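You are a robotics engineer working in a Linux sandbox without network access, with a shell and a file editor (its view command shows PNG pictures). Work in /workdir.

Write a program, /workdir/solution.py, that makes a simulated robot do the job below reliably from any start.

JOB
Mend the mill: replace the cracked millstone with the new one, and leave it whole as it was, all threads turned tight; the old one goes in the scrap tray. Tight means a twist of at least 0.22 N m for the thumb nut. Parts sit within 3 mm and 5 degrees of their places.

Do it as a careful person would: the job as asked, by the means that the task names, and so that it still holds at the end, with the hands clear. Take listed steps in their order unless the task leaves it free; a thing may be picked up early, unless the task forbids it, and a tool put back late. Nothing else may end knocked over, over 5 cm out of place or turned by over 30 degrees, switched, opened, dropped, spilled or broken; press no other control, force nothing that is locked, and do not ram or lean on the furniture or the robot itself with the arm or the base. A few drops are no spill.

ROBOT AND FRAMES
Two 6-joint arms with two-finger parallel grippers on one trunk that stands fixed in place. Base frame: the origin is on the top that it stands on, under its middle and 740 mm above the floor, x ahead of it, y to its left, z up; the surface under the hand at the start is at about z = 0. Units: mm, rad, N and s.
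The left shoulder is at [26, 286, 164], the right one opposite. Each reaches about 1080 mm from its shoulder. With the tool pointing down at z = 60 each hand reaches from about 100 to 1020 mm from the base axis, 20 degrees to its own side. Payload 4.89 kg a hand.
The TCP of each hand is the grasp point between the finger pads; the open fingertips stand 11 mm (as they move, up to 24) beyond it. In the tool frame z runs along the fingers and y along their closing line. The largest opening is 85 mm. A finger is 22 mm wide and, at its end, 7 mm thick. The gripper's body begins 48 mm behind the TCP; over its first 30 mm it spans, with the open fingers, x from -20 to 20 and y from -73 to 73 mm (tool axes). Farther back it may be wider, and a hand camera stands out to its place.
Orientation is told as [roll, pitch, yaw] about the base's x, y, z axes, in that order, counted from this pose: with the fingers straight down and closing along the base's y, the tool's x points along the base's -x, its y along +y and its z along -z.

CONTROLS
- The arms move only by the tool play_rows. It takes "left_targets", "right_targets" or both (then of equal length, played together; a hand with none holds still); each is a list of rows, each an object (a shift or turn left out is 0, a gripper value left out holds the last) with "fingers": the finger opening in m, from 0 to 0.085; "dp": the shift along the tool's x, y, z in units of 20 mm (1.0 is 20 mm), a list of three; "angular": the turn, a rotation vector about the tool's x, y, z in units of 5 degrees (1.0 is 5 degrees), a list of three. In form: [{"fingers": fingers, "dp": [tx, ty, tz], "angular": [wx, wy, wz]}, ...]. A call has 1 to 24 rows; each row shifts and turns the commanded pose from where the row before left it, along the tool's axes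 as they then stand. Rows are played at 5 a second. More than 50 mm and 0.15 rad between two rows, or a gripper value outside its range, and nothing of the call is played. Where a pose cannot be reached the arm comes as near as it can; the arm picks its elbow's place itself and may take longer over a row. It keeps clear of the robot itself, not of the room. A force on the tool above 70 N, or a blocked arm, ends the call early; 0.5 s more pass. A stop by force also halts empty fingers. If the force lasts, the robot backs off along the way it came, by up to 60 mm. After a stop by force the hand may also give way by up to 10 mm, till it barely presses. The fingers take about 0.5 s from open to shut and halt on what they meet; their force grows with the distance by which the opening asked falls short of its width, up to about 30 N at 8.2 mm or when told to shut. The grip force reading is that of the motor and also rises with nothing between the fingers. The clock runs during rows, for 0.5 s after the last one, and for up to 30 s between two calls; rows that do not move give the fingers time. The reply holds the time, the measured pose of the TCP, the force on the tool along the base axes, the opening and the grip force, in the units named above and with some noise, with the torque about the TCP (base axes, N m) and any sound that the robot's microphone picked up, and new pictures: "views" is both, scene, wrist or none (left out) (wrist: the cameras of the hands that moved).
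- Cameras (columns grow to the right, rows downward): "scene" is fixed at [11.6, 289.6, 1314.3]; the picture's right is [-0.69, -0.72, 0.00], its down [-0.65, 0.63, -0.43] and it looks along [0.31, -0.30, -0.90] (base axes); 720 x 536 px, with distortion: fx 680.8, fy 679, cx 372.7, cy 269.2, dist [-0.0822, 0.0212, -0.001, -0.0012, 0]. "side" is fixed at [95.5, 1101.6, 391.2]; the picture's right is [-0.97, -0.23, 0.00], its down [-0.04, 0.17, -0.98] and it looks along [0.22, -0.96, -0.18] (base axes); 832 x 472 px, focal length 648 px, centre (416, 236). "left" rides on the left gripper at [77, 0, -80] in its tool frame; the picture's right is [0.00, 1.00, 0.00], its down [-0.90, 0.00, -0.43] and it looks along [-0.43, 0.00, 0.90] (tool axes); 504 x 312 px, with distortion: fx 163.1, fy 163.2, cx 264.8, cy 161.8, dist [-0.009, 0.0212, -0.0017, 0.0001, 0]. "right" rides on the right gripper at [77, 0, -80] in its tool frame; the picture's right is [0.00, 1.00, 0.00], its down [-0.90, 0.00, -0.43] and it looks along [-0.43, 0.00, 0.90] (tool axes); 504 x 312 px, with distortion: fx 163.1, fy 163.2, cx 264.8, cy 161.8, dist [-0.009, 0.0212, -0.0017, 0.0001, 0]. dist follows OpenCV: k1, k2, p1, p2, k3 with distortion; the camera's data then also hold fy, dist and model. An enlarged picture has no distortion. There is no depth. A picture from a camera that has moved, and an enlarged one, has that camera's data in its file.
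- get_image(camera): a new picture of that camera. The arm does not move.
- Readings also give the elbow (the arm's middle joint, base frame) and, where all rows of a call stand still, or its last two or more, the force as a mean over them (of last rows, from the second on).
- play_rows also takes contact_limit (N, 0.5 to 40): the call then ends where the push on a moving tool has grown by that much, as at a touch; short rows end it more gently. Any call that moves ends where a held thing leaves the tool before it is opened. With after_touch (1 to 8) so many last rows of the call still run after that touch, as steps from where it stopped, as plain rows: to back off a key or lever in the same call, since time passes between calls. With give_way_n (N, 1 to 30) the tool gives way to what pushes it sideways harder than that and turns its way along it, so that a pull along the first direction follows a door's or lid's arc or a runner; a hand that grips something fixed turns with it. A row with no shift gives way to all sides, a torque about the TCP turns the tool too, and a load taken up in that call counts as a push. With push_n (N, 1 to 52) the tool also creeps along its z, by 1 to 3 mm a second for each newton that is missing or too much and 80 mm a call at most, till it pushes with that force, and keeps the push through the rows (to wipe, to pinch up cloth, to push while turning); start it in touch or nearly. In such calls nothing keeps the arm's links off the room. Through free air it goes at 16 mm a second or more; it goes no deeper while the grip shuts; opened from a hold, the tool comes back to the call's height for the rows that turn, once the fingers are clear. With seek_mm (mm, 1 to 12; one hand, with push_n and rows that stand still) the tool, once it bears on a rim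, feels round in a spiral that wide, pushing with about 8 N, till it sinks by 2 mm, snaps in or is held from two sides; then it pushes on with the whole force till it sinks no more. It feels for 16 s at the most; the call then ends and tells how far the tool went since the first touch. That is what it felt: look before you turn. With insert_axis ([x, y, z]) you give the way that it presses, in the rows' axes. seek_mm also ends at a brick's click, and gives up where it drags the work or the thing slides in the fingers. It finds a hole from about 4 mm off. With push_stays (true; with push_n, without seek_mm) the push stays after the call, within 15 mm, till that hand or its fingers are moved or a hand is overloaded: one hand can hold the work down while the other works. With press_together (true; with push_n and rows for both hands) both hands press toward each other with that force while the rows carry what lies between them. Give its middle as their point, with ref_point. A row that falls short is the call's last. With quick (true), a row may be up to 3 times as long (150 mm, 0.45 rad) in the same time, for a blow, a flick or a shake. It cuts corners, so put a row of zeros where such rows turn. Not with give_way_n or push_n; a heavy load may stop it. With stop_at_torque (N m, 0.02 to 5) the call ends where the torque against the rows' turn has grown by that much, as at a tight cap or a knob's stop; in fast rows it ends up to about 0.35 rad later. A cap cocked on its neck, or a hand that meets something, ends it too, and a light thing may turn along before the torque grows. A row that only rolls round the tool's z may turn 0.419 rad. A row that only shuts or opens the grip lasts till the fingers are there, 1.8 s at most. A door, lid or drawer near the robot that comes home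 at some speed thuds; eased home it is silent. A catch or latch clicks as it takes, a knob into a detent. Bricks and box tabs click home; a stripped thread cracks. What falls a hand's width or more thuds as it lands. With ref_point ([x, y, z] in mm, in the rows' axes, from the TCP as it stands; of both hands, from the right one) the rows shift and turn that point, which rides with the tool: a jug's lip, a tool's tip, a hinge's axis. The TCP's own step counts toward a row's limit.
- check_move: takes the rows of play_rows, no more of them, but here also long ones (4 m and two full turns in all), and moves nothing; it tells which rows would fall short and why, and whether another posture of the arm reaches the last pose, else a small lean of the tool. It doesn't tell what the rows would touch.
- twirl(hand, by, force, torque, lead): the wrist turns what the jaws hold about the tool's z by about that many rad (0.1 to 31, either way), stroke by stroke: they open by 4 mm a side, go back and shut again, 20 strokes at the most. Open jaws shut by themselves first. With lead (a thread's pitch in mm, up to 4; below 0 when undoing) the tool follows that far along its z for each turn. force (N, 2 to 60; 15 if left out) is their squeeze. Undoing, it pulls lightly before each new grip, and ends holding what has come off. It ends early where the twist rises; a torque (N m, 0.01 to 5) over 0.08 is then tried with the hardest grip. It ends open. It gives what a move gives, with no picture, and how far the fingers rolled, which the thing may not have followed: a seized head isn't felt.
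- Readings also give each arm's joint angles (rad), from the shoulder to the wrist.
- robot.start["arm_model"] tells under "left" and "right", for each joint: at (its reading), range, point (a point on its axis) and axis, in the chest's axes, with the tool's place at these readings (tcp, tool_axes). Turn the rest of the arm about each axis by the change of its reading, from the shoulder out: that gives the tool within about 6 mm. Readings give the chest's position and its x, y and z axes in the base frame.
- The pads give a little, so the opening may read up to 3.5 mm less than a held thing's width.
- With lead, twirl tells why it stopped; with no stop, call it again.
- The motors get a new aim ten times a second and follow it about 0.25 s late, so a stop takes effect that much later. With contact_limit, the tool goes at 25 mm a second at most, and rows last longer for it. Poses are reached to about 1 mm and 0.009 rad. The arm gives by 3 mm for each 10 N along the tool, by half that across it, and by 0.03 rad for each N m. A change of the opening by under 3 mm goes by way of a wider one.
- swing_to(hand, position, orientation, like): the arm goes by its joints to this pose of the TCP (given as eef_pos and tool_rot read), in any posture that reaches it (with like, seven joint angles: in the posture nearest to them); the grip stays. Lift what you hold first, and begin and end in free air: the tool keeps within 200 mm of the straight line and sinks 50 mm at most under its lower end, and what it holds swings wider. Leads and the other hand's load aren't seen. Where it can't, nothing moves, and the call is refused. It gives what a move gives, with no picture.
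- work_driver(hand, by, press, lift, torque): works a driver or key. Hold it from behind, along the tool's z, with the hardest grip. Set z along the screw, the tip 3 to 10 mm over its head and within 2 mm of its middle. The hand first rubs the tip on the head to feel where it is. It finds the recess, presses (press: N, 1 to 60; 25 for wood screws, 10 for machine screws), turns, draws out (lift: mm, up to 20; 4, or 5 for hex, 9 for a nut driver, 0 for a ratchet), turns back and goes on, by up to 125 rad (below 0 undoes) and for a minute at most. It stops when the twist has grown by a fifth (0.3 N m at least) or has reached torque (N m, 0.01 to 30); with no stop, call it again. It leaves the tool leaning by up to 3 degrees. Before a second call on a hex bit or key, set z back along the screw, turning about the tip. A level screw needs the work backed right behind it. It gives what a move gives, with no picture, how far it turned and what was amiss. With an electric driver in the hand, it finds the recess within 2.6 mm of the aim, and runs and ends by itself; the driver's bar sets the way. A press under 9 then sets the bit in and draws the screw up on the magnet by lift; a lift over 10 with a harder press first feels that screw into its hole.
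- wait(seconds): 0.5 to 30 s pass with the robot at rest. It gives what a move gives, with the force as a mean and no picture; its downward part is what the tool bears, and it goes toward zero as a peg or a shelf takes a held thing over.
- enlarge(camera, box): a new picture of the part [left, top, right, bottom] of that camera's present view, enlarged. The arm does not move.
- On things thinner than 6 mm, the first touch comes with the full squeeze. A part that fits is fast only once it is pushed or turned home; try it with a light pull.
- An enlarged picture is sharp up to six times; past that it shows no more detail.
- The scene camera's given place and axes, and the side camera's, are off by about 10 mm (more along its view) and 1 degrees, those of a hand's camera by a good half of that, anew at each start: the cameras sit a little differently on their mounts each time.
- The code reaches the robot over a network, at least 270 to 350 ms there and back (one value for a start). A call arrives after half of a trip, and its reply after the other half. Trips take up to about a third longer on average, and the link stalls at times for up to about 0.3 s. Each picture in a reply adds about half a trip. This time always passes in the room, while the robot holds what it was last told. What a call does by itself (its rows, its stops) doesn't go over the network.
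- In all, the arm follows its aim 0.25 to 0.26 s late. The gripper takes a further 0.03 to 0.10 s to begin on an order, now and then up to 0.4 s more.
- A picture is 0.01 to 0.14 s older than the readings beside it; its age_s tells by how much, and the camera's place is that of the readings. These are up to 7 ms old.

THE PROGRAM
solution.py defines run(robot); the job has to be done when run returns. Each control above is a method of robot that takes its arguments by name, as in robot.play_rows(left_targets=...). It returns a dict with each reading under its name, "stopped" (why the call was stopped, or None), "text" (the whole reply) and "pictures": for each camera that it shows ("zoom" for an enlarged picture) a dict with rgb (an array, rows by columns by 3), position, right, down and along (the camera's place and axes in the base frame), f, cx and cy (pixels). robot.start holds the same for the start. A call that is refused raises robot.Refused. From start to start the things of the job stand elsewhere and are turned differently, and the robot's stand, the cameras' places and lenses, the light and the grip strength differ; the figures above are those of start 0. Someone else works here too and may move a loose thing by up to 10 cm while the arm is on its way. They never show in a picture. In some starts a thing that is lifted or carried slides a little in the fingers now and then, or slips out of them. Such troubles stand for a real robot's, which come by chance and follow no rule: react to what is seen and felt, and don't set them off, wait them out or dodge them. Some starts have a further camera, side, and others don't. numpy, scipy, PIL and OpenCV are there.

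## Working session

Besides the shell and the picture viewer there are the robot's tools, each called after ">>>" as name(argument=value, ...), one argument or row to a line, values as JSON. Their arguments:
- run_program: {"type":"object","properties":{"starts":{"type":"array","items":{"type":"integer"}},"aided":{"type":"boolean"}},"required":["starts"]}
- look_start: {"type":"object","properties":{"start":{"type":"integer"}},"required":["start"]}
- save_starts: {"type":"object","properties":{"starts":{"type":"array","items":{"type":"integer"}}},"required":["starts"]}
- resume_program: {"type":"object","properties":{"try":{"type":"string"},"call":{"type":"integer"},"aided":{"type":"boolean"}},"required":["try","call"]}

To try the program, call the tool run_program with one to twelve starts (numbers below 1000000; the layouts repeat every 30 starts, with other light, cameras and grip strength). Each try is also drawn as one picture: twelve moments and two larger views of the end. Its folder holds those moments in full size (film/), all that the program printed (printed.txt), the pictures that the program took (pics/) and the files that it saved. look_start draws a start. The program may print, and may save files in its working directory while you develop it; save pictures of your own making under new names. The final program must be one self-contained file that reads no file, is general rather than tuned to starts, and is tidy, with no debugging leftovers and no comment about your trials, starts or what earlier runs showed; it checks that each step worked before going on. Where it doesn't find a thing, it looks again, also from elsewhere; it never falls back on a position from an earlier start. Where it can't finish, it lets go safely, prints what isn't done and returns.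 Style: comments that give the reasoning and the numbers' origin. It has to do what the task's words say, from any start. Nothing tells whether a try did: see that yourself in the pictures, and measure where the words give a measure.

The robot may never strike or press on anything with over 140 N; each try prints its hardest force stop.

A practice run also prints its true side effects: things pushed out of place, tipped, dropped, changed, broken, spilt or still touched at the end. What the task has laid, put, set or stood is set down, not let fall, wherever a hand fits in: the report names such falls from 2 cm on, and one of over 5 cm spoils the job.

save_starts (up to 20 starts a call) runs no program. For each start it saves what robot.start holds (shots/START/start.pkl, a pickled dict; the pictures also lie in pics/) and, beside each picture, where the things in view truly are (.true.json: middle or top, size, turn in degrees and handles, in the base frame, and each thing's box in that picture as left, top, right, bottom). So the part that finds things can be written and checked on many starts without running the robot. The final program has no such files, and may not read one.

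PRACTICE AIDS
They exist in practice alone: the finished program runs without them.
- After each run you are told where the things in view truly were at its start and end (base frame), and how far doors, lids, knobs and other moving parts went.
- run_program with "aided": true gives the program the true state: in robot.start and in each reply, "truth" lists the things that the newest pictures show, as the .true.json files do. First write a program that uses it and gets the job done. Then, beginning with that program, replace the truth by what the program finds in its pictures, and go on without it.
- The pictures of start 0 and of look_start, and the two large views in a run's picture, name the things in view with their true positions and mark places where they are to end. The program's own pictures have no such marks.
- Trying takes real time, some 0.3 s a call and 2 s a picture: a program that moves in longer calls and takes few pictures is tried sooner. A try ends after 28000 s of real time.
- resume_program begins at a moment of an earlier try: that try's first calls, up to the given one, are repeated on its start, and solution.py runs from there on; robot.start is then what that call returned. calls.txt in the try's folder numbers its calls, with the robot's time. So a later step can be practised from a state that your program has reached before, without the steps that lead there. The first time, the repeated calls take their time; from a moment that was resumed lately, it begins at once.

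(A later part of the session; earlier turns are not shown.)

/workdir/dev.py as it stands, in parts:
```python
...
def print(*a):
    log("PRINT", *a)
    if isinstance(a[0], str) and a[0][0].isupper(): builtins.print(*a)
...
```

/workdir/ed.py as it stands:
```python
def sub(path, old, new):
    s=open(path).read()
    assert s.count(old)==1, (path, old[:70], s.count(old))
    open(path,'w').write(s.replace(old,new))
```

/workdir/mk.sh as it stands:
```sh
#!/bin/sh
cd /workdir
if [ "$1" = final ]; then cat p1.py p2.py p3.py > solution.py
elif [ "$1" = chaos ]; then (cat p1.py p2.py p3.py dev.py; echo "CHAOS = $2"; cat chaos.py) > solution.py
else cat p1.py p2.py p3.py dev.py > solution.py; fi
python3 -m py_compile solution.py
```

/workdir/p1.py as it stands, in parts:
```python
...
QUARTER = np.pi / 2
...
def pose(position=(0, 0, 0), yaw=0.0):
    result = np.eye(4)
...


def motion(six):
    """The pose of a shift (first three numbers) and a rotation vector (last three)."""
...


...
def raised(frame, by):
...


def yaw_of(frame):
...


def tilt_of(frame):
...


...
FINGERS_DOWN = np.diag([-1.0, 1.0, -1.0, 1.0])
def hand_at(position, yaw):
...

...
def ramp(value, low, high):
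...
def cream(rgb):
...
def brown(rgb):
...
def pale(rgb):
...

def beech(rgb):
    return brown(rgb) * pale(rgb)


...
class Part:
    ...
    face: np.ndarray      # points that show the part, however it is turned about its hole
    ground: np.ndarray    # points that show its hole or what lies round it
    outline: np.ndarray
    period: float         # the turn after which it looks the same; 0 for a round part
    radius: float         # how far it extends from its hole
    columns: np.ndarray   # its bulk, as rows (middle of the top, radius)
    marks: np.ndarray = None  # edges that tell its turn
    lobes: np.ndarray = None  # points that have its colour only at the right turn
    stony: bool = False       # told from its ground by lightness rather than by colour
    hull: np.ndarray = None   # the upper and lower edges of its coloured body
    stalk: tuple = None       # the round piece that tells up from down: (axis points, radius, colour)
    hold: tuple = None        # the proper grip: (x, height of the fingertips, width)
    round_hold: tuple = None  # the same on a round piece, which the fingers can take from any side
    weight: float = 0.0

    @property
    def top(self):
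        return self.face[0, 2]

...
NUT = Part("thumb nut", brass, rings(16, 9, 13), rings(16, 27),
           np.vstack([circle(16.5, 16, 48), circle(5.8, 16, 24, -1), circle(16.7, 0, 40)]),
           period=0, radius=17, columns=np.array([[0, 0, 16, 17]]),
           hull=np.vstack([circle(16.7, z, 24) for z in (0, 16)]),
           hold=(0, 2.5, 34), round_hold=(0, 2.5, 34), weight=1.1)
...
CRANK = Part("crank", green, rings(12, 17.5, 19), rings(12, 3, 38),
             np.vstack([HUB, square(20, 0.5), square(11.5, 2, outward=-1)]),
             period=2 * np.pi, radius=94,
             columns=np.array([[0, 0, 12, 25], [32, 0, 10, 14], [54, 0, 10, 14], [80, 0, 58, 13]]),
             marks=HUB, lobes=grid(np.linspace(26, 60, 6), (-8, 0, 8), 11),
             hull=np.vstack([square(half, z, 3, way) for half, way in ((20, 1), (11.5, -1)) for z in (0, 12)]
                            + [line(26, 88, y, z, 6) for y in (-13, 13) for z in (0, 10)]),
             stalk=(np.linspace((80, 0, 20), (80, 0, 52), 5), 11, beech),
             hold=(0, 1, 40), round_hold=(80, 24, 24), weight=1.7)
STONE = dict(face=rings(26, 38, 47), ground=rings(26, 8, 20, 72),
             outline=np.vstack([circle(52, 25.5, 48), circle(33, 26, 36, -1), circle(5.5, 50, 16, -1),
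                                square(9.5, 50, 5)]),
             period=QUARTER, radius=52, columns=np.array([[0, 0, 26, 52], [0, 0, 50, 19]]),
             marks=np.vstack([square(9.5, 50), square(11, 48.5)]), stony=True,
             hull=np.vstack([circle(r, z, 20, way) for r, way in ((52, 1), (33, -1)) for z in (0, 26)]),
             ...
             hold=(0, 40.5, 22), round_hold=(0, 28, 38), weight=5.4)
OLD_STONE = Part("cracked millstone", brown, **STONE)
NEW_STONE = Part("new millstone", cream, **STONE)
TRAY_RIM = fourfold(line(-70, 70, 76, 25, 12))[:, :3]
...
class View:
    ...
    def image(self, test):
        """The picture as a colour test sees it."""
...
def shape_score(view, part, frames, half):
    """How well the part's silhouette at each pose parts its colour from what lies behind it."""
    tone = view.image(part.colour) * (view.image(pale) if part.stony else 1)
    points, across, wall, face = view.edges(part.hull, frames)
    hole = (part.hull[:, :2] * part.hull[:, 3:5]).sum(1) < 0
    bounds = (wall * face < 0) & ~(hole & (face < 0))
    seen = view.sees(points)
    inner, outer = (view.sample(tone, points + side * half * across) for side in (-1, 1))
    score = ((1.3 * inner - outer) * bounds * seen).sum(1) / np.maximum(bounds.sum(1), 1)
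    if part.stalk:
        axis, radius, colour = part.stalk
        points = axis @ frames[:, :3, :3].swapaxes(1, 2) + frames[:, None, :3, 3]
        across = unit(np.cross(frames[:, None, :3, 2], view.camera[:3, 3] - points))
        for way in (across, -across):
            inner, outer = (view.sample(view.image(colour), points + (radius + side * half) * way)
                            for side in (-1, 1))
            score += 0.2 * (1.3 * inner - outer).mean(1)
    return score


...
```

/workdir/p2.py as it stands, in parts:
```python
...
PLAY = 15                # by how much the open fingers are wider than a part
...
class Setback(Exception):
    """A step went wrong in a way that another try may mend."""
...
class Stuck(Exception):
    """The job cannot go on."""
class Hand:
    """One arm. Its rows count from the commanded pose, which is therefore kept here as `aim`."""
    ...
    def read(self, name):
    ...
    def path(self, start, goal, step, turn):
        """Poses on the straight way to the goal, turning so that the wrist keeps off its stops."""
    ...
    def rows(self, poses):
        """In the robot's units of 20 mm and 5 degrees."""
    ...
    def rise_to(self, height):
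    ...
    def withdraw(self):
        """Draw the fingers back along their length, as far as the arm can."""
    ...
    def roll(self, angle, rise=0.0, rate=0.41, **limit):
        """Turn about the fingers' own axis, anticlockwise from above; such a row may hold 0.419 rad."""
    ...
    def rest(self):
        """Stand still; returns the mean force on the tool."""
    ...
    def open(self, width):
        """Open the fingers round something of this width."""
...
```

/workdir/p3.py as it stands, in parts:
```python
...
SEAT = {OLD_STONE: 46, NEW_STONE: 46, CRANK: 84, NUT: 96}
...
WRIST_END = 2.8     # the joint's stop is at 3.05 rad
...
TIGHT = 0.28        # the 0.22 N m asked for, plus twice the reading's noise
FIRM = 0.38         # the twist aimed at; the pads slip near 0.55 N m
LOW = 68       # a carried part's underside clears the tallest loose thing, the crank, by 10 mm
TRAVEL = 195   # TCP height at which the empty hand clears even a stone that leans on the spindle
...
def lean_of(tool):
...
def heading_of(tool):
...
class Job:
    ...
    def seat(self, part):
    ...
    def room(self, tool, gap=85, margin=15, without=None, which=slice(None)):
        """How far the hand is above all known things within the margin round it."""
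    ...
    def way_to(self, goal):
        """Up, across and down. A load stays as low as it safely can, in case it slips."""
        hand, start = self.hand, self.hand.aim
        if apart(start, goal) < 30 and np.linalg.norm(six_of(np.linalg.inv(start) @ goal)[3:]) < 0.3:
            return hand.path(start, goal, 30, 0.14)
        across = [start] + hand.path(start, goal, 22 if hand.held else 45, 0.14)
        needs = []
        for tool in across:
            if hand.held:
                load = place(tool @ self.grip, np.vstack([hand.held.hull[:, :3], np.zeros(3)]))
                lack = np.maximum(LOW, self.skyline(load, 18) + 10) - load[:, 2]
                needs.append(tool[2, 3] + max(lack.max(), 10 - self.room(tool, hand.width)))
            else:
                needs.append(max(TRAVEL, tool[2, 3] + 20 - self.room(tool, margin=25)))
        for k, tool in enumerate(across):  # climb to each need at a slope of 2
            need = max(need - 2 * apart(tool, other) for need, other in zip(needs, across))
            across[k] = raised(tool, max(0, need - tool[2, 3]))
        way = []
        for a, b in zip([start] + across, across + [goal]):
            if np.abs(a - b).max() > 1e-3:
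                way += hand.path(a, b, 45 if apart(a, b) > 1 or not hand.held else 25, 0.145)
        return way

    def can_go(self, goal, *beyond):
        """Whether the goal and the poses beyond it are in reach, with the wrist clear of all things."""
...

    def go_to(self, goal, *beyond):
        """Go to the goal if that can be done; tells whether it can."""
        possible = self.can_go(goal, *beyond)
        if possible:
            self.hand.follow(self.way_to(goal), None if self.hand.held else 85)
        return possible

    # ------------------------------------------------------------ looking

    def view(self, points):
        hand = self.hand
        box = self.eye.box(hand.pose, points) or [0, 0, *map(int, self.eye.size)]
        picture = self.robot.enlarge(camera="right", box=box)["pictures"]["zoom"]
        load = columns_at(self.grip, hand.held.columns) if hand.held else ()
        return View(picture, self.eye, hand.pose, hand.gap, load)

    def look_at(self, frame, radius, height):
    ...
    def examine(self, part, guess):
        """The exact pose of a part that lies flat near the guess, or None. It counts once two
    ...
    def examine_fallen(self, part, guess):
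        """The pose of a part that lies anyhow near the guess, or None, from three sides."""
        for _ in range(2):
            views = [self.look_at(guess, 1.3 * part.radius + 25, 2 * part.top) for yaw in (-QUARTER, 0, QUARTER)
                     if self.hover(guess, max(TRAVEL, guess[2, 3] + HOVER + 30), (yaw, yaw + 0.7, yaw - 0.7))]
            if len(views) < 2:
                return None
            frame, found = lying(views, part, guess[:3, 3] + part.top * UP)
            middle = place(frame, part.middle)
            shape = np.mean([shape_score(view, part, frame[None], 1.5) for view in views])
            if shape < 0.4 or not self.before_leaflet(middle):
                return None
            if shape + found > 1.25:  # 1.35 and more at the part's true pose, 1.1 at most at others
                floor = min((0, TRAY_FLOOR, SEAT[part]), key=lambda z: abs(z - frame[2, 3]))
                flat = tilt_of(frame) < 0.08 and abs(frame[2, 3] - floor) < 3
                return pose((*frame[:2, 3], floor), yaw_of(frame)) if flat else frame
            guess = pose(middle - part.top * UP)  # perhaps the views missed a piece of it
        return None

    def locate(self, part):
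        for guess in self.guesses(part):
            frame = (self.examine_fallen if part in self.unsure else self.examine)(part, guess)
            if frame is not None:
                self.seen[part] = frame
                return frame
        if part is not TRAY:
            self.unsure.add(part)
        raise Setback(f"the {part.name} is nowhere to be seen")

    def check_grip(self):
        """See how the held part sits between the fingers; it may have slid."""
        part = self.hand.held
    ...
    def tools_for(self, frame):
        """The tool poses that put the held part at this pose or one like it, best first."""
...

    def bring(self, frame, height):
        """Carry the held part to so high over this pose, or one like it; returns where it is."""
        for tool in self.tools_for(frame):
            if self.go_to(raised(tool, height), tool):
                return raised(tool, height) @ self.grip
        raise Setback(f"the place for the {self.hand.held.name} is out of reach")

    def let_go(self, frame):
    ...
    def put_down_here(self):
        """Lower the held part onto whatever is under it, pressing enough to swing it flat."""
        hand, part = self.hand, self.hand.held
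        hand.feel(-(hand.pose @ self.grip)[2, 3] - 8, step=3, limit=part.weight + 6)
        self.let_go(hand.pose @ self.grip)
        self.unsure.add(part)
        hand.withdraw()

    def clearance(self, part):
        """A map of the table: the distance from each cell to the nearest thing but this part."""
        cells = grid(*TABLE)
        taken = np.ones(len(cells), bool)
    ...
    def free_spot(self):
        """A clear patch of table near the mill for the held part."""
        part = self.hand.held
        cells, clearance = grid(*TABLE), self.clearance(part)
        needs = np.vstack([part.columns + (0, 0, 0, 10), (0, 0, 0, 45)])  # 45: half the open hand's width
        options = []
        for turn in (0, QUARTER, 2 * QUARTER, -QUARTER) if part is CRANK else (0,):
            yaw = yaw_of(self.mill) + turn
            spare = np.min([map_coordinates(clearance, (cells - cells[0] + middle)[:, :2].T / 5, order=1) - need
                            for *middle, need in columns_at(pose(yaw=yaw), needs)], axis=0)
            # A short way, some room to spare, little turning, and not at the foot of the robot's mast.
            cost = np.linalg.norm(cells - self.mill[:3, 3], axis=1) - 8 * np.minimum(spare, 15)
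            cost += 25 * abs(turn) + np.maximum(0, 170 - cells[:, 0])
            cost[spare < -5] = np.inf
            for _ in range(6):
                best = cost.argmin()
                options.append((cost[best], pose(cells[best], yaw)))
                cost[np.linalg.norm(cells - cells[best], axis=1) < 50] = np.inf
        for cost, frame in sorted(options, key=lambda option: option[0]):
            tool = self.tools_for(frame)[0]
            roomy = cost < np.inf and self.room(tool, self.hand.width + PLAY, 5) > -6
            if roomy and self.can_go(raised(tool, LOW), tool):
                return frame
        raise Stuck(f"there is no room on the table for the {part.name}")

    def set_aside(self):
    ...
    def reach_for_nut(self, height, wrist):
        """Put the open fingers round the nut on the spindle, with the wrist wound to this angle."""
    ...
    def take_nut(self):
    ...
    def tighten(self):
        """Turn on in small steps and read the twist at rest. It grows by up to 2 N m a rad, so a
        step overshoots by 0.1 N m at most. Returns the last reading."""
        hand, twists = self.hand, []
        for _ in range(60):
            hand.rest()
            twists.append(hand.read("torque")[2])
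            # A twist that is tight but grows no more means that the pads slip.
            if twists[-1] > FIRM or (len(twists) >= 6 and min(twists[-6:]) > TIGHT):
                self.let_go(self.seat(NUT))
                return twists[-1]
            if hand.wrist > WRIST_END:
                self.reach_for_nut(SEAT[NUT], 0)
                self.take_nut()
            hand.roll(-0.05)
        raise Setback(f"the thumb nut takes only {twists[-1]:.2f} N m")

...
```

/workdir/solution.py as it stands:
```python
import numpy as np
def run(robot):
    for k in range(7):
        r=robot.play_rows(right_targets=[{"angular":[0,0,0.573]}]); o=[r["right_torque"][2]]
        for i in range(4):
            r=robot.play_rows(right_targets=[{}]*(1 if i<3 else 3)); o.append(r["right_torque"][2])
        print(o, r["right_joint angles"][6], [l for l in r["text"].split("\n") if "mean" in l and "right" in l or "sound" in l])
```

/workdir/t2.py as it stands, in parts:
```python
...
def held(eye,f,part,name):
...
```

```bash
cd /workdir && ls runs | tail -30; for d in runs/024_start*; do echo == $d; sed -n '/^ *tighten/,$p' $d/log.txt | grep -E "roll|rest|PRINT" | sed -e 's/<.*>//' | head -24; done 2>/dev/null | head -120
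```

```text
016_start1
016_start11
016_start17
016_start2
016_start20
016_start7
017_start17
017_start20
018_start4
018_start5
018_start6
018_start8
019_start8
020_start8
021_start4
021_start5
021_start6
021_start8
022_start4
023_start12
023_start4
023_start5
023_start8
023_start9
024_start12
024_start13
024_start14
024_start4
024_start5
024_start8
== runs/024_start12
== runs/024_start13
     rest   -> [-0.33  0.32  0.34] t448  F[2. 2. 0.] g32.8
     roll -0.05 False q 1.51 Tz 0.21
     rest   -> [ 0.07 -0.23  0.35] t451  F[ 2.  2. -1.] g32.8
     roll -0.05 False q 1.56 Tz 0.3
     rest   -> [ 0.43 -0.1   0.79] t453  F[-1. -2.  2.] g32.8
     roll -0.05 False q 1.61 Tz 0.39
     rest   -> [0.08 0.14 0.83] t456  F[-2. -2.  2.] g32.8
     roll -0.05 False q 1.65 Tz 0.43
     rest   -> [ 0.44 -0.11  0.81] t458  F[-1. -1. -0.] g32.8
     roll -0.05 False q 1.71 Tz 0.53
     rest   -> [ 0.23 -0.02  0.82] t461  F[-0.  0. -0.] g33.2
     roll -0.05 False q 1.76 Tz 0.5
     rest   -> [ 0.18 -3.01  0.6 ] t464  F[ 1. -1.  0.] g33.2
     roll -0.05 False q 1.80 Tz 0.52
     rest   -> [ 0.43 -0.2   0.79] t466  F[ 1.  0. -0.] g33.7
     roll -0.05 False q 1.86 Tz 0.4
     rest   -> [0.46 2.49 0.45] t469  F[-2.  2.  2.] g33.7
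     roll -0.05 False q 1.91 Tz 0.25
     rest   -> [ 0.4  -0.18 -0.02] t472  F[ 0. -2.  0.] g34.3
     roll -0.05 False q 1.96 Tz 0.38
     rest   -> [ 0.1   0.35 -0.01] t474  F[0. 1. 0.] g34.3
     roll -0.05 False q 2.01 Tz 0.28
     rest   -> [-0.5  -0.46  0.26] t477  F[1. 1. 0.] g34.3
     roll -0.05 False q 2.06 Tz 0.21
== runs/024_start14
     rest   -> [0.4  0.41 0.44] t542  F[-1. -0.  2.] g33.3
     roll -0.05 False q 1.69 Tz 0.01
     rest   -> [ 1.13  3.82 -0.08] t545  F[ 0.  3. -0.] g33.3
     roll -0.05 False q 1.73 Tz 0.32
     rest   -> [-0.29  0.7   1.07] t547  F[-0. -1.  2.] g32.7
     roll -0.05 False q 1.77 Tz 0.57
     rest   -> [ 0.43 -0.08  0.44] t550  F[ 0.  1. -0.] g32.9
     roll -0.05 False q 1.82 Tz 0.53
     rest   -> [0.51 2.76 0.55] t552  F[-0.  2.  2.] g33.6
   PRINT The thumb nut is tight at 0.48 N m.
 PRINT The mill is mended.
== runs/024_start4
     rest   -> [-0.98  0.93  1.13] t649  F[-3. -2.  2.] g33.7
     roll -0.05 False q 1.60 Tz 0.16
     rest   -> [-0.06 -0.08  0.63] t651  F[ 0. -0.  0.] g33.7
     roll -0.05 False q 1.65 Tz 0.15
     rest   -> [-0.43  0.19  0.8 ] t654  F[-0.  1. -0.] g33.7
     roll -0.05 False q 1.70 Tz 0.1
     rest   -> [-0.34 -0.11  0.55] t656  F[1. 1. 0.] g33.6
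     roll -0.05 False q 1.75 Tz 0.03
     rest   -> [-0.14  0.03  0.59] t659  F[1. 2. 0.] g32.5
     roll -0.05 False q 1.80 Tz 0.25
     rest   -> [ 0.02 -0.35  0.87] t661  F[-2. -2.  0.] g32.5
     roll -0.05 False q 1.84 Tz 0.33
     rest   -> [ 0.16 -0.17  0.77] t664  F[-2. -2.  2.] g32.5
     roll -0.05 False q 1.89 Tz 0.36
     rest   -> [ 0.05 -0.12  0.92] t666  F[-1. -1. -0.] g32.5
     roll -0.05 False q 1.94 Tz 0.47
     rest   -> [-0.15 -0.1   0.87] t668  F[-2. -1.  3.] g32.5
     roll -0.05 False q 1.98 Tz 0.44
     rest   -> [ 0.15 -0.3   0.9 ] t671  F[-0. -1.  2.] g32.5
     roll -0.05 False q 2.04 Tz 0.62
     rest   -> [ 0.42  0.1  -2.87] t674  F[-1. -0. -1.] g33.3
     roll -0.05 False q 2.08 Tz 0.51
     rest   -> [-3.44 -1.12 -0.28] t676  F[-4. -2.  0.] g33.3
     roll -0.05 False q 2.14 Tz 0.42
== runs/024_start5
     rest   -> [0.   0.15 1.27] t778  F[-1. -1.  1.] g32.5
     roll -0.05 False q 1.47 Tz 0.29
     rest   -> [ 0.22 -0.13  1.48] t781  F[-0. -0. -0.] g32.5
     roll -0.05 False q 1.52 Tz 0.29
     rest   -> [ 0.18 -0.17  1.58] t784  F[3. 2. 0.] g32.5
     roll -0.05 False q 1.57 Tz 0.42
     rest   -> [-0.05 -0.29  1.78] t786  F[ 1. -0.  1.] g32.5
     roll -0.05 False q 1.61 Tz 0.41
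     rest   -> [ 0.17 -0.46  1.62] t789  F[-3. -3.  4.] g32.5
     roll -0.05 False q 1.66 Tz 0.54
     rest   -> [-0.14 -0.73  1.6 ] t791  F[-1. -1. -0.] g32.5
     roll -0.05 False q 1.71 Tz 0.67
     rest   -> [ 0.11 -0.71  1.41] t794  F[1. 0. 1.] g32.9
     roll -0.05 False q 1.75 Tz 0.79
     rest   -> [ 0.19 -0.46  1.22] t796  F[-2. -2.  2.] g32.9
   PRINT The thumb nut is tight at 0.59 N m.
 PRINT The mill is mended.
== runs/024_start8
     rest   -> [-0.08 -0.32  0.88] t587  F[0. 1. 0.] g33.7
     roll -0.05 False q 1.53 Tz 0.1
     rest   -> [-0.22 -0.01  0.31] t589  F[0. 0. 0.] g33.7
     roll -0.05 False q 1.59 Tz -0.02
     rest   -> [-0.12 -0.14  0.43] t592  F[1. 2. 0.] g33.4
     roll -0.05 False q 1.63 Tz 0.15
     rest   -> [0.17 0.   0.61] t594  F[1. 2. 0.] g33.4
     roll -0.05 False q 1.68 Tz 0.22
     rest   -> [-0.46 -0.7   2.91] t596  F[-0. -1.  3.] g32.7
     roll -0.05 False q 1.73 Tz 0.28
     rest   -> [ 0.09 -0.04  0.73] t599  F[ 0.  1. -1.] g32.7
     roll -0.05 False q 1.78 Tz 0.33
     rest   -> [2.76 2.48 0.42] t601  F[2. 1. 2.] g32.7
     roll -0.05 False q 1.83 Tz 0.4
     rest   -> [ 0.67 -0.2   1.02] t604  F[0. 0. 1.] g32.7
     roll -0.05 False q 1.88 Tz 0.43
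     rest   -> [0.08 0.29 0.89] t606  F[ 0. -1.  0.] g32.7
     roll -0.05 False q 1.92 Tz 0.51
     rest   -> [0.33 0.12 0.95] t608  F[1. 0. 0.] g32.7
     roll -0.05 False q 1.97 Tz 0.67
     rest   -> [3.42 2.69 0.51] t611  F[2. 2. 1.] g33.4
   PRINT The thumb nut is tight at 0.47 N m.
 PRINT The mill is mended.
```

```bash
cd /workdir && for d in runs/021_start* runs/018_start*; do echo == $d; sed -n '/^ *tighten/,$p' $d/log.txt | grep -E "roll|PRINT" | awk '{printf "%s ", $NF}'; echo; done; sed -n '/DROP/,$p' runs/024_start12/log.txt | tail -70
```

```text
== runs/021_start4

== runs/021_start5

== runs/021_start6
0.4 0.53 m. mended. 
== runs/021_start8

== runs/018_start4

== runs/018_start5

== runs/018_start6
0.31 0.33 0.44 m. mended. 
== runs/018_start8

     DROP crank <227.9 -68.6 82.3|y81 t0> d=109
     !! slide_on Slip('the crank slipped out of the fingers') t416 <235.7 -60.2 127.0|-0.2 0.0 65.7> F[1. 1. 0.] g70.4
   !! fit_crank Slip('the crank slipped out of the fingers') t416 <235.7 -60.2 127.0|-0.2 0.0 65.7> F[1. 1. 0.] g70.4
 PRINT Could not fit the crank: the crank slipped out of the fingers.
 recover the crank slipped out of the fingers  [t416 <235.7 -60.2 127.0|-0.2 0.0 65.7> F[1. 1. 0.] g70.4]
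 fit_crank   [t419 <236.5 -58.3 195.9|-0.2 -0.1 65.9> F[-1. -0. -1.] g70.4]
   locate crank  [t419 <236.5 -58.3 195.9|-0.2 -0.1 65.9> F[-1. -0. -1.] g70.4]
     ~truth v30 mill crank [167.0, -36.0, 18.0] 124.0 91 [-10.0, 45.0]
     lying (v32 v33 v34) crank [213.7 -40.2  24. ] -> (<210.7 -50.0 24.1|y125 t91> 0.66 0.86)
   pick crank <210.7 -50.0 24.1|y125 t91>  [t438 <211.4 -38.3 194.8|-0.1 0.0 90.3> F[-0.  0.  0.] g85.2]
     close_in crank <135.9 -5.9 27.0|0.0 -2.6 35.3> 24 9  [t448 <134.0 -6.2 128.0|-0.3 -2.5 35.5> F[ 0. -1. -0.] g85.2]
       feel -80.08  -> False t454 <134.0 -3.4 49.1|-0.2 -2.5 35.5> F[-0.  1.  0.] g38.8
       feel 22 along=[ 0.04  0.03 -1.  ] -> False t458 <135.1 -5.9 26.4|-0.2 -2.5 35.5> F[-1.  0.  0.] g38.8
     grip crank 24  -> None t460 <135.0 -6.0 26.7|-0.2 -2.6 35.4> F[-0.  0.  1.] g23.5
   free_spot   -> <170.0 -110.0 0.0|y-90 t0> 
   set_down <170.0 -110.0 0.0|y-90 t0>  [t460 <135.0 -6.0 26.7|-0.2 -2.6 35.4> F[-0.  0.  1.] g23.5]
     put_down_here   [t468 <157.1 -187.2 116.1|0.4 54.6 172.0> F[ 0. -0. -2.] g23.5]
       TEXT right hand out of reach, approached as far as the arm can: row 24 (row 24: the arm would meet the robot's body; short by 3.0 mm and 0.0 rad)
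       !! feel Setback('the arm cannot reach that far') t474 <156.1 -187.5 48.9|0.3 54.5 171.9> F[ 1.  0. -2.] g23.5
       !! put_down_here Setback('the arm cannot reach that far') t474 <156.1 -187.5 48.9|0.3 54.5 171.9> F[ 1.  0. -2.] g23.5
     !! set_down Setback('the arm cannot reach that far') t474 <156.1 -187.5 48.9|0.3 54.5 171.9> F[ 1.  0. -2.] g23.5
   !! fit_crank Setback('the arm cannot reach that far') t474 <156.1 -187.5 48.9|0.3 54.5 171.9> F[ 1.  0. -2.] g23.5
 PRINT Could not fit the crank: the arm cannot reach that far.
 recover the arm cannot reach that far  [t474 <156.1 -187.5 48.9|0.3 54.5 171.9> F[ 1.  0. -2.] g23.5]
 fit_crank   [t474 <156.1 -187.5 48.9|0.3 54.5 171.9> F[ 1.  0. -2.] g23.5]
   unreachable <106.6 121.1 48.4|0.0 54.4 81.6>
   unreachable <158.9 -273.4 48.4|0.0 54.4 171.6>
   unreachable <183.9 41.6 48.4|0.0 54.4 171.6>
   unreachable <128.9 51.6 48.4|0.0 54.4 171.6>
   unreachable <163.9 -323.4 48.4|0.0 54.4 171.6>
   unreachable <228.4 108.9 48.4|0.0 54.4 -98.4>
   unreachable <91.6 -183.9 48.4|0.0 54.4 81.6>
   unreachable <263.9 186.6 48.4|0.0 54.4 171.6>
   unreachable <231.6 246.1 48.4|0.0 54.4 81.6>
   unreachable <161.1 158.4 48.4|0.0 54.4 -8.4>
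   unreachable <181.6 261.1 48.4|0.0 54.4 81.6>
   unreachable <281.6 231.1 48.4|0.0 54.4 81.6>
   unreachable <96.6 -233.9 48.4|0.0 54.4 81.6>
   unreachable <108.9 -263.4 48.4|0.0 54.4 171.6>
   unreachable <151.1 208.4 48.4|0.0 54.4 -8.4>
   unreachable <186.1 -176.6 48.4|0.0 54.4 -8.4>
   unreachable <188.4 -186.1 48.4|0.0 54.4 -98.4>
   unreachable <136.1 258.4 48.4|0.0 54.4 -8.4>
   !! free_spot Stuck('there is no room on the table for the crank') t474 <156.1 -187.5 48.9|0.3 54.5 171.9> F[ 1.  0. -2.] g23.5
   !! fit_crank Stuck('there is no room on the table for the crank') t474 <156.1 -187.5 48.9|0.3 54.5 171.9> F[ 1.  0. -2.] g23.5
 PRINT Stopped: there is no room on the table for the crank. Not done: fit the crank, screw the thumb nut tight, check the mill.
 unreachable <106.6 121.1 48.4|0.0 54.4 81.6>
 unreachable <158.9 -273.4 48.4|0.0 54.4 171.6>
 unreachable <183.9 41.6 48.4|0.0 54.4 171.6>
 unreachable <128.9 51.6 48.4|0.0 54.4 171.6>
 unreachable <163.9 -323.4 48.4|0.0 54.4 171.6>
 unreachable <228.4 108.9 48.4|0.0 54.4 -98.4>
 unreachable <91.6 -183.9 48.4|0.0 54.4 81.6>
 unreachable <263.9 186.6 48.4|0.0 54.4 171.6>
 unreachable <231.6 246.1 48.4|0.0 54.4 81.6>
 unreachable <161.1 158.4 48.4|0.0 54.4 -8.4>
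 unreachable <181.6 261.1 48.4|0.0 54.4 81.6>
 unreachable <281.6 231.1 48.4|0.0 54.4 81.6>
 unreachable <96.6 -233.9 48.4|0.0 54.4 81.6>
 unreachable <108.9 -263.4 48.4|0.0 54.4 171.6>
 unreachable <151.1 208.4 48.4|0.0 54.4 -8.4>
 unreachable <186.1 -176.6 48.4|0.0 54.4 -8.4>
 unreachable <188.4 -186.1 48.4|0.0 54.4 -98.4>
 unreachable <136.1 258.4 48.4|0.0 54.4 -8.4>
 !! free_spot Stuck('there is no room on the table for the crank') t474 <156.1 -187.5 48.9|0.3 54.5 171.9> F[ 1.  0. -2.] g23.5
 put_down_here   [t474 <156.1 -187.5 48.9|0.3 54.5 171.9> F[ 1.  0. -2.] g23.5]
   TEXT right hand out of reach, approached as far as the arm can: row 2 (row 2: the arm would meet the robot's body; short by 3.0 mm and 0.0 rad)
   !! feel Setback('the arm cannot reach that far') t488 <156.1 -187.5 48.9|0.3 54.5 171.9> F[-1. -0. -0.] g23.5
   !! put_down_here Setback('the arm cannot reach that far') t488 <156.1 -187.5 48.9|0.3 54.5 171.9> F[-1. -0. -0.] g23.5
 END t491 <156.3 -189.3 300.9|0.3 54.5 171.9> F[ 0. -0. -3.] g23.5 <320.5 -10.2 0.0|y-90 t0>
```

```bash
cd /workdir && awk '$0 ~ /./' runs/024_start12/calls.txt | tail -50 | cut -c1-150
```

```text
275 449.9 s play_rows
276 454.1 s play_rows
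277 455.1 s play_rows
278 456.1 s play_rows
279 457.9 s play_rows
280 459.1 s play_rows
281 460.1 s play_rows
282 460.7 s check_move
283 461.1 s check_move
284 466.7 s play_rows
285 468.4 s play_rows
286 474.1 s play_rows
287 474.7 s check_move
288 475.0 s check_move
289 475.3 s check_move
290 475.6 s check_move
291 476.0 s check_move
292 476.3 s check_move
293 476.7 s check_move
294 477.0 s check_move
295 477.3 s check_move
296 477.6 s check_move
297 478.0 s check_move
298 478.3 s check_move
299 478.6 s check_move
300 478.9 s check_move
301 479.2 s check_move
302 479.6 s check_move
303 479.9 s check_move
304 480.2 s check_move
305 480.8 s check_move
306 481.1 s check_move
307 481.4 s check_move
308 481.7 s check_move
309 482.1 s check_move
310 482.4 s check_move
311 482.8 s check_move
312 483.1 s check_move
313 483.4 s check_move
314 483.8 s check_move
315 484.1 s check_move
316 484.4 s check_move
317 484.7 s check_move
318 485.0 s check_move
319 485.4 s check_move
320 485.7 s check_move
321 486.1 s check_move
322 486.4 s check_move
323 487.6 s play_rows
324 490.6 s play_rows
```

```bash
cd /workdir && cp p1.py p2.py p3.py bak/ && cat p1.py p2.py p3.py > solution.py && cat >> solution.py <<'EOF'

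def run(robot):
    import builtins
    h = Hand(robot, "right") if "arm_model" in robot.start else None
    out = open("log.txt", "w")
    def tool(p, lean, yaw):
        return pose(p, np.radians(yaw)) @ motion([0,0,0,0,lean,0]) @ FINGERS_DOWN
    print(h.pose, h.read("joint angles"), file=out)
    for lean in (0.95, 0.65, 0.3, -0.65):
      for p, yaw in (((231.6, 246.1, 48.4), 81.6), ((163.9, -323.4, 48.4), 171.6), ((188.4, -186.1, 48.4), -98.4), ((186.1, -176.6, 48.4), -8.4), ((200, -300, 48.4), 81.6), ((250, -300, 48.4), 171.6), ((200, -300, 48.4), -98.4), ((200, 100, 48.4), -98.4)):
        t = tool(p, lean, yaw)
        goals = [raised(h.aim, 80), raised(t, 80), t]
        poses = []
        for g in goals: poses += h.path(poses[-1] if poses else h.aim, g, 150, 0.7)
        r = robot.check_move(right_targets=h.rows(poses)[:24])
        print(lean, p, yaw, len(poses), r["text"][:420].replace("\n", " / "), file=out)
    out.close()
EOF
```

```text
(no output)
```

>>> resume_program(
  try="024_start12",
  call=286,
)

```text
start 12: the program ran to its end; ended at 484 s after 32 calls; force stops 0; side effects: fm crank is still touched; picture: runs/025_start12/film.png
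truly, at the start (base frame, mm): new millstone middle [204.0, 174.0, 25.0], turned -51.0 degrees; mill crank middle [321.0, -46.0, 113.0], turned -90.0 degrees; thumb nut middle [320.0, -10.0, 104.0], turned -90.0 degrees; cracked millstone middle [320.0, -10.0, 71.0], turned -90.0 degrees; scrap tray top [325.0, -233.0, 4.0], turned -86.0 degrees; leaflet middle [567.0, 34.0, 133.0], turned -98.0 degrees; press spindle middle [380.0, 315.0, 56.0], turned -90.0 degrees; spindle holder middle [380.0, 315.0, 18.0], turned -90.0 degrees; scrap tray middle [325.0, -233.0, 13.0], turned -86.0 degrees; pressing block middle [380.0, 420.0, 18.0], turned -90.0 degrees
truly, at the end (base frame, mm): new millstone middle [321.0, -10.0, 71.0], turned -90.0 degrees; mill crank middle [165.0, -146.0, 36.0], turned -93.0 degrees; thumb nut middle [324.0, 143.0, 8.0], turned 155.0 degrees; cracked millstone middle [326.0, -234.0, 29.0], turned -86.0 degrees; scrap tray top [325.0, -233.0, 4.0], turned -86.0 degrees; scrap tray middle [325.0, -233.0, 13.0], turned -86.0 degrees
```

```bash
cd /workdir && cat runs/025_start12/log.txt | cut -c1-460
```

```text
[[ 5.75056331e-01 -1.45147481e-01  8.05135035e-01  1.56100000e+02]
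 [-8.19722920e-02 -9.89405768e-01 -1.19819738e-01 -1.87400000e+02]
 [ 8.13996781e-01  2.90433481e-03 -5.80862122e-01  4.89000000e+01]
 [ 0.00000000e+00  0.00000000e+00  0.00000000e+00  1.00000000e+00]] [ 1.433  0.218  0.     2.787  2.991  2.522 -1.559]
0.95 (231.6, 246.1, 48.4) 81.6 5 right hand would fall short: row 2, 3, 4, 5 (row 2: the arm would meet the robot's body; short by 91.0 mm and 0.332 rad; no clear posture reaches the last pose from here; it does with the tool turned by [0.401, 0.157, -0.297] rad about the base axes)
0.95 (163.9, -323.4, 48.4) 171.6 11 right hand would fall short: row 6, 7, 8, 9, 10, 11 (row 6: the arm would meet the robot's body; short by 8.0 mm and 0.401 rad; no clear posture reaches the last pose from here)
0.95 (188.4, -186.1, 48.4) -98.4 9 right hand would fall short: row 2, 3, 4, 5, 6, 7, 8, 9 (row 2: the arm would meet the robot's body; short by 1.0 mm and 0.14 rad; no clear posture reaches the last pose from here; it does with the tool turned by [-0.524, 0.07, 0.0] rad about the base axes)
0.95 (186.1, -176.6, 48.4) -8.4 7 right hand would fall short: row 2, 3, 4, 5, 6, 7 (row 2: the arm would meet the robot's body; short by 1.0 mm and 0.105 rad; another posture of the arm reaches the last pose)
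0.95 (200, -300, 48.4) 81.6 5 every row is in reach
0.95 (250, -300, 48.4) 171.6 3 right hand would fall short: row 2, 3 (row 2: the arm would meet the robot's body; short by 120.0 mm and 0.0 rad; no clear posture reaches the last pose from here; it does with the tool turned by [-0.14, -0.175, -0.157] rad about the base axes)
0.95 (200, -300, 48.4) -98.4 9 right hand would fall short: row 6, 7, 8, 9 (row 6: the arm would meet the robot's body; short by 2.0 mm and 0.07 rad; no clear posture reaches the last pose from here)
0.95 (200, 100, 48.4) -98.4 9 right hand would fall short: row 2, 3, 4, 5, 6, 7, 8, 9 (row 2: the arm would meet the robot's body; short by 19.0 mm and 0.314 rad; another posture of the arm reaches the last pose)
0.65 (231.6, 246.1, 48.4) 81.6 5 right hand would fall short: row 2, 3, 4, 5 (row 2: the arm would meet the robot's body; short by 89.0 mm and 0.314 rad; another posture of the arm reaches the last pose)
0.65 (163.9, -323.4, 48.4) 171.6 12 right hand would fall short: row 7, 8, 9, 10, 11, 12 (row 7: the arm would meet the robot's body; short by 14.0 mm and 0.663 rad; no clear posture reaches the last pose from here; it does with the tool turned by [-0.244, 0.401, -0.227] rad about the base axes)
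0.65 (188.4, -186.1, 48.4) -98.4 10 right hand would fall short: row 8, 9, 10 (row 8: the arm would meet the robot's body; short by 1.0 mm and 0.209 rad; no clear posture reaches the last pose from here; it does with the tool turned by [-0.262, 0.035, 0.0] rad about the base axes)
0.65 (186.1, -176.6, 48.4) -8.4 7 every row is in reach
0.65 (200, -300, 48.4) 81.6 5 every row is in reach
0.65 (250, -300, 48.4) 171.6 3 right hand would fall short: row 2, 3 (row 2: the arm would meet the robot's body; short by 118.0 mm and 0.262 rad; no clear posture reaches the last pose from here; it does with the tool turned by [-0.175, -0.157, -0.105] rad about the base axes)
0.65 (200, -300, 48.4) -98.4 10 right hand would fall short: row 7, 8, 9, 10 (row 7: the arm would meet the robot's body; short by 5.0 mm and 0.175 rad; no clear posture reaches the last pose from here)
0.65 (200, 100, 48.4) -98.4 10 right hand would fall short: row 2, 3, 4, 5, 6, 7, 8, 9, 10 (row 2: the arm would meet the robot's body; short by 12.0 mm and 0.192 rad; another posture of the arm reaches the last pose)
0.3 (231.6, 246.1, 48.4) 81.6 6 right hand would fall short: row 2, 3, 4, 5, 6 (row 2: the arm would meet the robot's body; short by 48.0 mm and 0.192 rad; another posture of the arm reaches the last pose)
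0.3 (163.9, -323.4, 48.4) 171.6 12 right hand would fall short: row 7, 8, 9, 10, 11, 12 (row 7: the arm would meet the robot's body; short by 13.0 mm and 0.593 rad; no clear posture reaches the last pose from here; it does with the tool turned by [-0.489, 0.07, -0.157] rad about the base axes)
0.3 (188.4, -186.1, 48.4) -98.4 10 right hand would fall short: row 10 (row 10: the arm would meet the robot's body; short by 41.0 mm and 0.0 rad; another posture of the arm reaches the last pose)
0.3 (186.1, -176.6, 48.4) -8.4 8 every row is in reach
0.3 (200, -300, 48.4) 81.6 6 every row is in reach
0.3 (250, -300, 48.4) 171.6 3 right hand would fall short: row 2, 3 (row 2: the arm would meet the robot's body; short by 116.0 mm and 0.506 rad; another posture of the arm reaches the last pose)
0.3 (200, -300, 48.4) -98.4 10 right hand would fall short: row 7, 8, 9, 10 (row 7: the arm would meet the robot's body; short by 2.0 mm and 0.052 rad; no clear posture reaches the last pose from here; it does with the tool turned by [-0.419, -0.297, -0.105] rad about the base axes)
0.3 (200, 100, 48.4) -98.4 10 right hand would fall short: row 2, 3, 4, 5, 6, 7, 8, 9, 10 (row 2: the arm would meet the robot's body; short by 11.0 mm and 0.175 rad; another posture of the arm reaches the last pose)
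-0.65 (231.6, 246.1, 48.4) 81.6 7 every row is in reach
-0.65 (163.9, -323.4, 48.4) 171.6 14 right hand would fall short: row 8, 9, 10, 11, 13, 14 (row 8: the arm would meet the robot's body; short by 12.0 mm and 0.559 rad; no clear posture reaches the last pose from here; it does with the tool turned by [-0.175, -0.157, 0.105] rad about the base axes)
-0.65 (188.4, -186.1, 48.4) -98.4 12 every row is in reach
-0.65 (186.1, -176.6, 48.4) -8.4 9 right hand would fall short: row 9 (row 9: the arm would meet the robot's body; short by 11.0 mm and 0.0 rad; no clear posture reaches the last pose from here; it does with the tool turned by [-0.209, 0.035, -0.157] rad about the base axes)
-0.65 (200, -300, 48.4) 81.6 7 right hand would fall short: row 5, 6, 7 (row 5: the arm would meet the robot's body; short by 22.0 mm and 0.419 rad; no clear posture reaches the last pose from here)
-0.65 (250, -300, 48.4) 171.6 5 right hand would fall short: row 4, 5 (row 4: joint 6 at its end (1 is at the shoulder); short by 16.0 mm and 0.175 rad; another posture of the arm reaches the last pose)
-0.65 (200, -300, 48.4) -98.4 12 right hand would fall short: row 8, 9, 10, 11 (row 8: the arm would meet the robot's body; short by 13.0 mm and 0.541 rad; another posture of the arm reaches the last pose)
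-0.65 (200, 100, 48.4) -98.4 12 every row is in reach
```

```bash
cd /workdir && cat > /tmp/e1.py <<'EOF'
from ed import sub
# 1. tighten
sub('p3.py', '''        """Turn on in small steps and read the twist at rest. It grows by up to 2 N m a rad, so a
        step overshoots by 0.1 N m at most. Returns the last reading."""
        hand, twists = self.hand, []
        for _ in range(60):
            hand.rest()
            twists.append(hand.read("torque")[2])
            # A twist that is tight but grows no more means that the pads slip.
            if twists[-1] > FIRM or (len(twists) >= 6 and min(twists[-6:]) > TIGHT):
                self.let_go(self.seat(NUT))
                return twists[-1]
            if hand.wrist > WRIST_END:
                self.reach_for_nut(SEAT[NUT], 0)
                self.take_nut()
            hand.roll(-0.05)
''', '''        """Turn on in small steps, and return the twist reached. It grows by some 2 N m a rad, so a
        step overshoots by 0.1 N m. It is read as each step ends, before the pads creep."""
        hand, twists = self.hand, [0.0]
        for _ in range(60):
            if hand.wrist > WRIST_END:
                self.reach_for_nut(SEAT[NUT], 0)
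                self.take_nut()
            hand.roll(-0.05)
            twists.append(hand.read("torque")[2])
            # One reading may be a jolt, so it takes two; or six, where the pads slip short of the aim.
            if min(twists[-2 if twists[-1] > FIRM else -6:]) > TIGHT:
                self.let_go(self.seat(NUT))
                return twists[-1]
''')
# 2. tones
sub('p1.py', '''def beech(rgb):
    return brown(rgb) * pale(rgb)
''', '''def tan(rgb):
    return ramp(brown(rgb) * pale(rgb), 0, 0.5)  # the brown stone and the crank's handle 0.45


def chalky(rgb):
    return cream(rgb) * pale(rgb)
''')
sub('p1.py', "5), 11, beech),", "5), 11, tan),")
sub('p1.py', '''    stony: bool = False       # told from its ground by lightness rather than by colour
''', '''    stony: bool = False       # told from its ground by lightness rather than by colour
    tone: Callable = None     # what tells it from any background, where its colour alone does not
''')
sub('p1.py', '''OLD_STONE = Part("cracked millstone", brown, **STONE)
NEW_STONE = Part("new millstone", cream, **STONE)''', '''OLD_STONE = Part("cracked millstone", brown, tone=tan, **STONE)
NEW_STONE = Part("new millstone", cream, tone=chalky, **STONE)''')
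sub('p1.py', "    tone = view.image(part.colour) * (view.image(pale) if part.stony else 1)\n", "    tone = view.image(part.tone or part.colour)\n")
# 3. flat parts get the close look
sub('p3.py', '''                flat = tilt_of(frame) < 0.08 and abs(frame[2, 3] - floor) < 3
                return pose((*frame[:2, 3], floor), yaw_of(frame)) if flat else frame
''', '''                if tilt_of(frame) > 0.08 or abs(frame[2, 3] - floor) > 3:
                    return frame
                flat = pose((*frame[:2, 3], floor), yaw_of(frame))
                closer = self.examine(part, flat)
                return flat if closer is None else closer
''')
# 4. leaning hand near the robot
sub('p3.py', '''    # ------------------------------------------------------------ looking
''', '''    def straighten(self):
        """Up and upright: from a leaning pose, many ways would take the wrist into the robot."""
        aim = self.hand.aim
        if lean_of(aim) > 0.2:
            self.go_to(hand_at((*aim[:2, 3], max(aim[2, 3] + 30, TRAVEL)), heading_of(aim)))

    # ------------------------------------------------------------ looking
''')
sub('p3.py', '''    def bring(self, frame, height):
        """Carry the held part to so high over this pose, or one like it; returns where it is."""
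        for tool in self.tools_for(frame):
            if self.go_to(raised(tool, height), tool):
                return raised(tool, height) @ self.grip
        raise Setback(f"the place for the {self.hand.held.name} is out of reach")
''', '''    def landing(self, frame, height):
        """The best of those that the hand can come down to, with 10 mm in reserve, or None."""
        return next((tool for tool in self.tools_for(frame)
                     if self.can_go(raised(tool, height), raised(tool, -10))), None)

    def bring(self, frame, height):
        """Carry the held part to so high over this pose, or one like it; returns where it is."""
        tool = self.landing(frame, height)
        if tool is None or not self.go_to(raised(tool, height)):
            raise Setback(f"the place for the {self.hand.held.name} is out of reach")
        return raised(tool, height) @ self.grip
''')
sub('p3.py', '''        self.unsure.add(part)
        hand.withdraw()

''', '''        self.unsure.add(part)
        hand.withdraw()
        self.straighten()

''')
sub('p3.py', '''        for turn in (0, QUARTER, 2 * QUARTER, -QUARTER) if part is CRANK else (0,):
''', '''        for turn in np.arange(-3, 5) * QUARTER / 2 if part is CRANK else (0,):
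''')
sub('p3.py', '''            tool = self.tools_for(frame)[0]
            roomy = cost < np.inf and self.room(tool, self.hand.width + PLAY, 5) > -6
            if roomy and self.can_go(raised(tool, LOW), tool):
                return frame
        raise Stuck(f"there is no room on the table for the {part.name}")
''', '''            tool = self.landing(frame, LOW) if cost < np.inf else None
            if tool is not None and self.room(tool, self.hand.width + PLAY, 5) > -6:
                return frame
        raise Setback(f"there is no room on the table for the {part.name}")
''')
sub('p3.py', '''            hand.withdraw()
            hand.rise_to(TRAVEL)

    def leave''', '''            hand.withdraw()
            hand.rise_to(TRAVEL)
        self.straighten()

    def leave''')
sub('p3.py', '''                if hand.held:
                    put_away()
''', '''                if hand.held:
                    self.straighten()
                    put_away()
''')
EOF
python3 /tmp/e1.py && cp /tmp/e1.py /dev/null; grep -n "beech" *.py | grep -v solution; cat t8.py; ./mk.sh
```

```text
"""offline test of lying() on all logged cases"""
from vw import *
import time, multiprocessing as mp
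def cases(dirs):
    out=[]
    for d in dirs:
        for l in open(d+'/log.txt'):
            m=re.match(r'\s*lying \((.*?)\) (\w+) \[(.*?)\]',l)
            if m: out.append((d,[int(x[1:]) for x in m[1].split()],m[2],np.array(m[3].split(),float)))
    return out
P={'crank':CRANK,'nut':NUT,'new':NEW_STONE,'cracked':OLD_STONE}
def one(c):
    d,ns,pn,spot=c; part=P[pn]
    V=[lv(d,n) for n in ns]
    tr=[x for v in V for x in v.x['truth'] if part.name in x['name']]
    t=time.time(); T,f=lying(V,part,spot); dt=time.time()-t
    sh=np.mean([shape_score(v,part,T[None],1.5) for v in V])
    c={'crank':(36,0,29),'nut':(0,0,8)}.get(pn,(0,0,25))
    if not tr: return (2,'%s %s %s notruth f%.2f s%.2f'%(d[5:],ns[0],pn,f,sh))
    tr=tr[0]; e=place(T,np.array(c))-tr['centre']; et=np.degrees(tilt_of(T))-tr['tilt']
    if pn=='nut': et=min(et,180-np.degrees(tilt_of(T))-tr['tilt'],key=abs)
    far=np.linalg.norm(spot[:2]-tr['centre'][:2])>90
    bad=np.linalg.norm(e)>5 or abs(et)>7
    return (2 if far else int(bad),'%s v%d %s tilt %d: err %s dtilt %.0f f%.2f s%.2f %.1fs %s'%(d[5:],ns[0],pn,tr['tilt'],e.round(1),et,f,sh,dt,'FAR' if far else 'BAD' if bad else ''))
if __name__=='__main__':
    C=cases(sys.argv[2:])
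    with mp.Pool(2) as p: R=p.map(one,C,1)
    for k,s in R:
        if k or sys.argv[1]=='all': print(s)
    g=[s for k,s in R if k==0]
    print('good',len(g),'bad',sum(k==1 for k,s in R),'min f',min(re.search(r' f(\S+)',s)[1] for s in g),'min s',min(re.search(r' s(\S+) ',s[12:])[1] for s in g))
```

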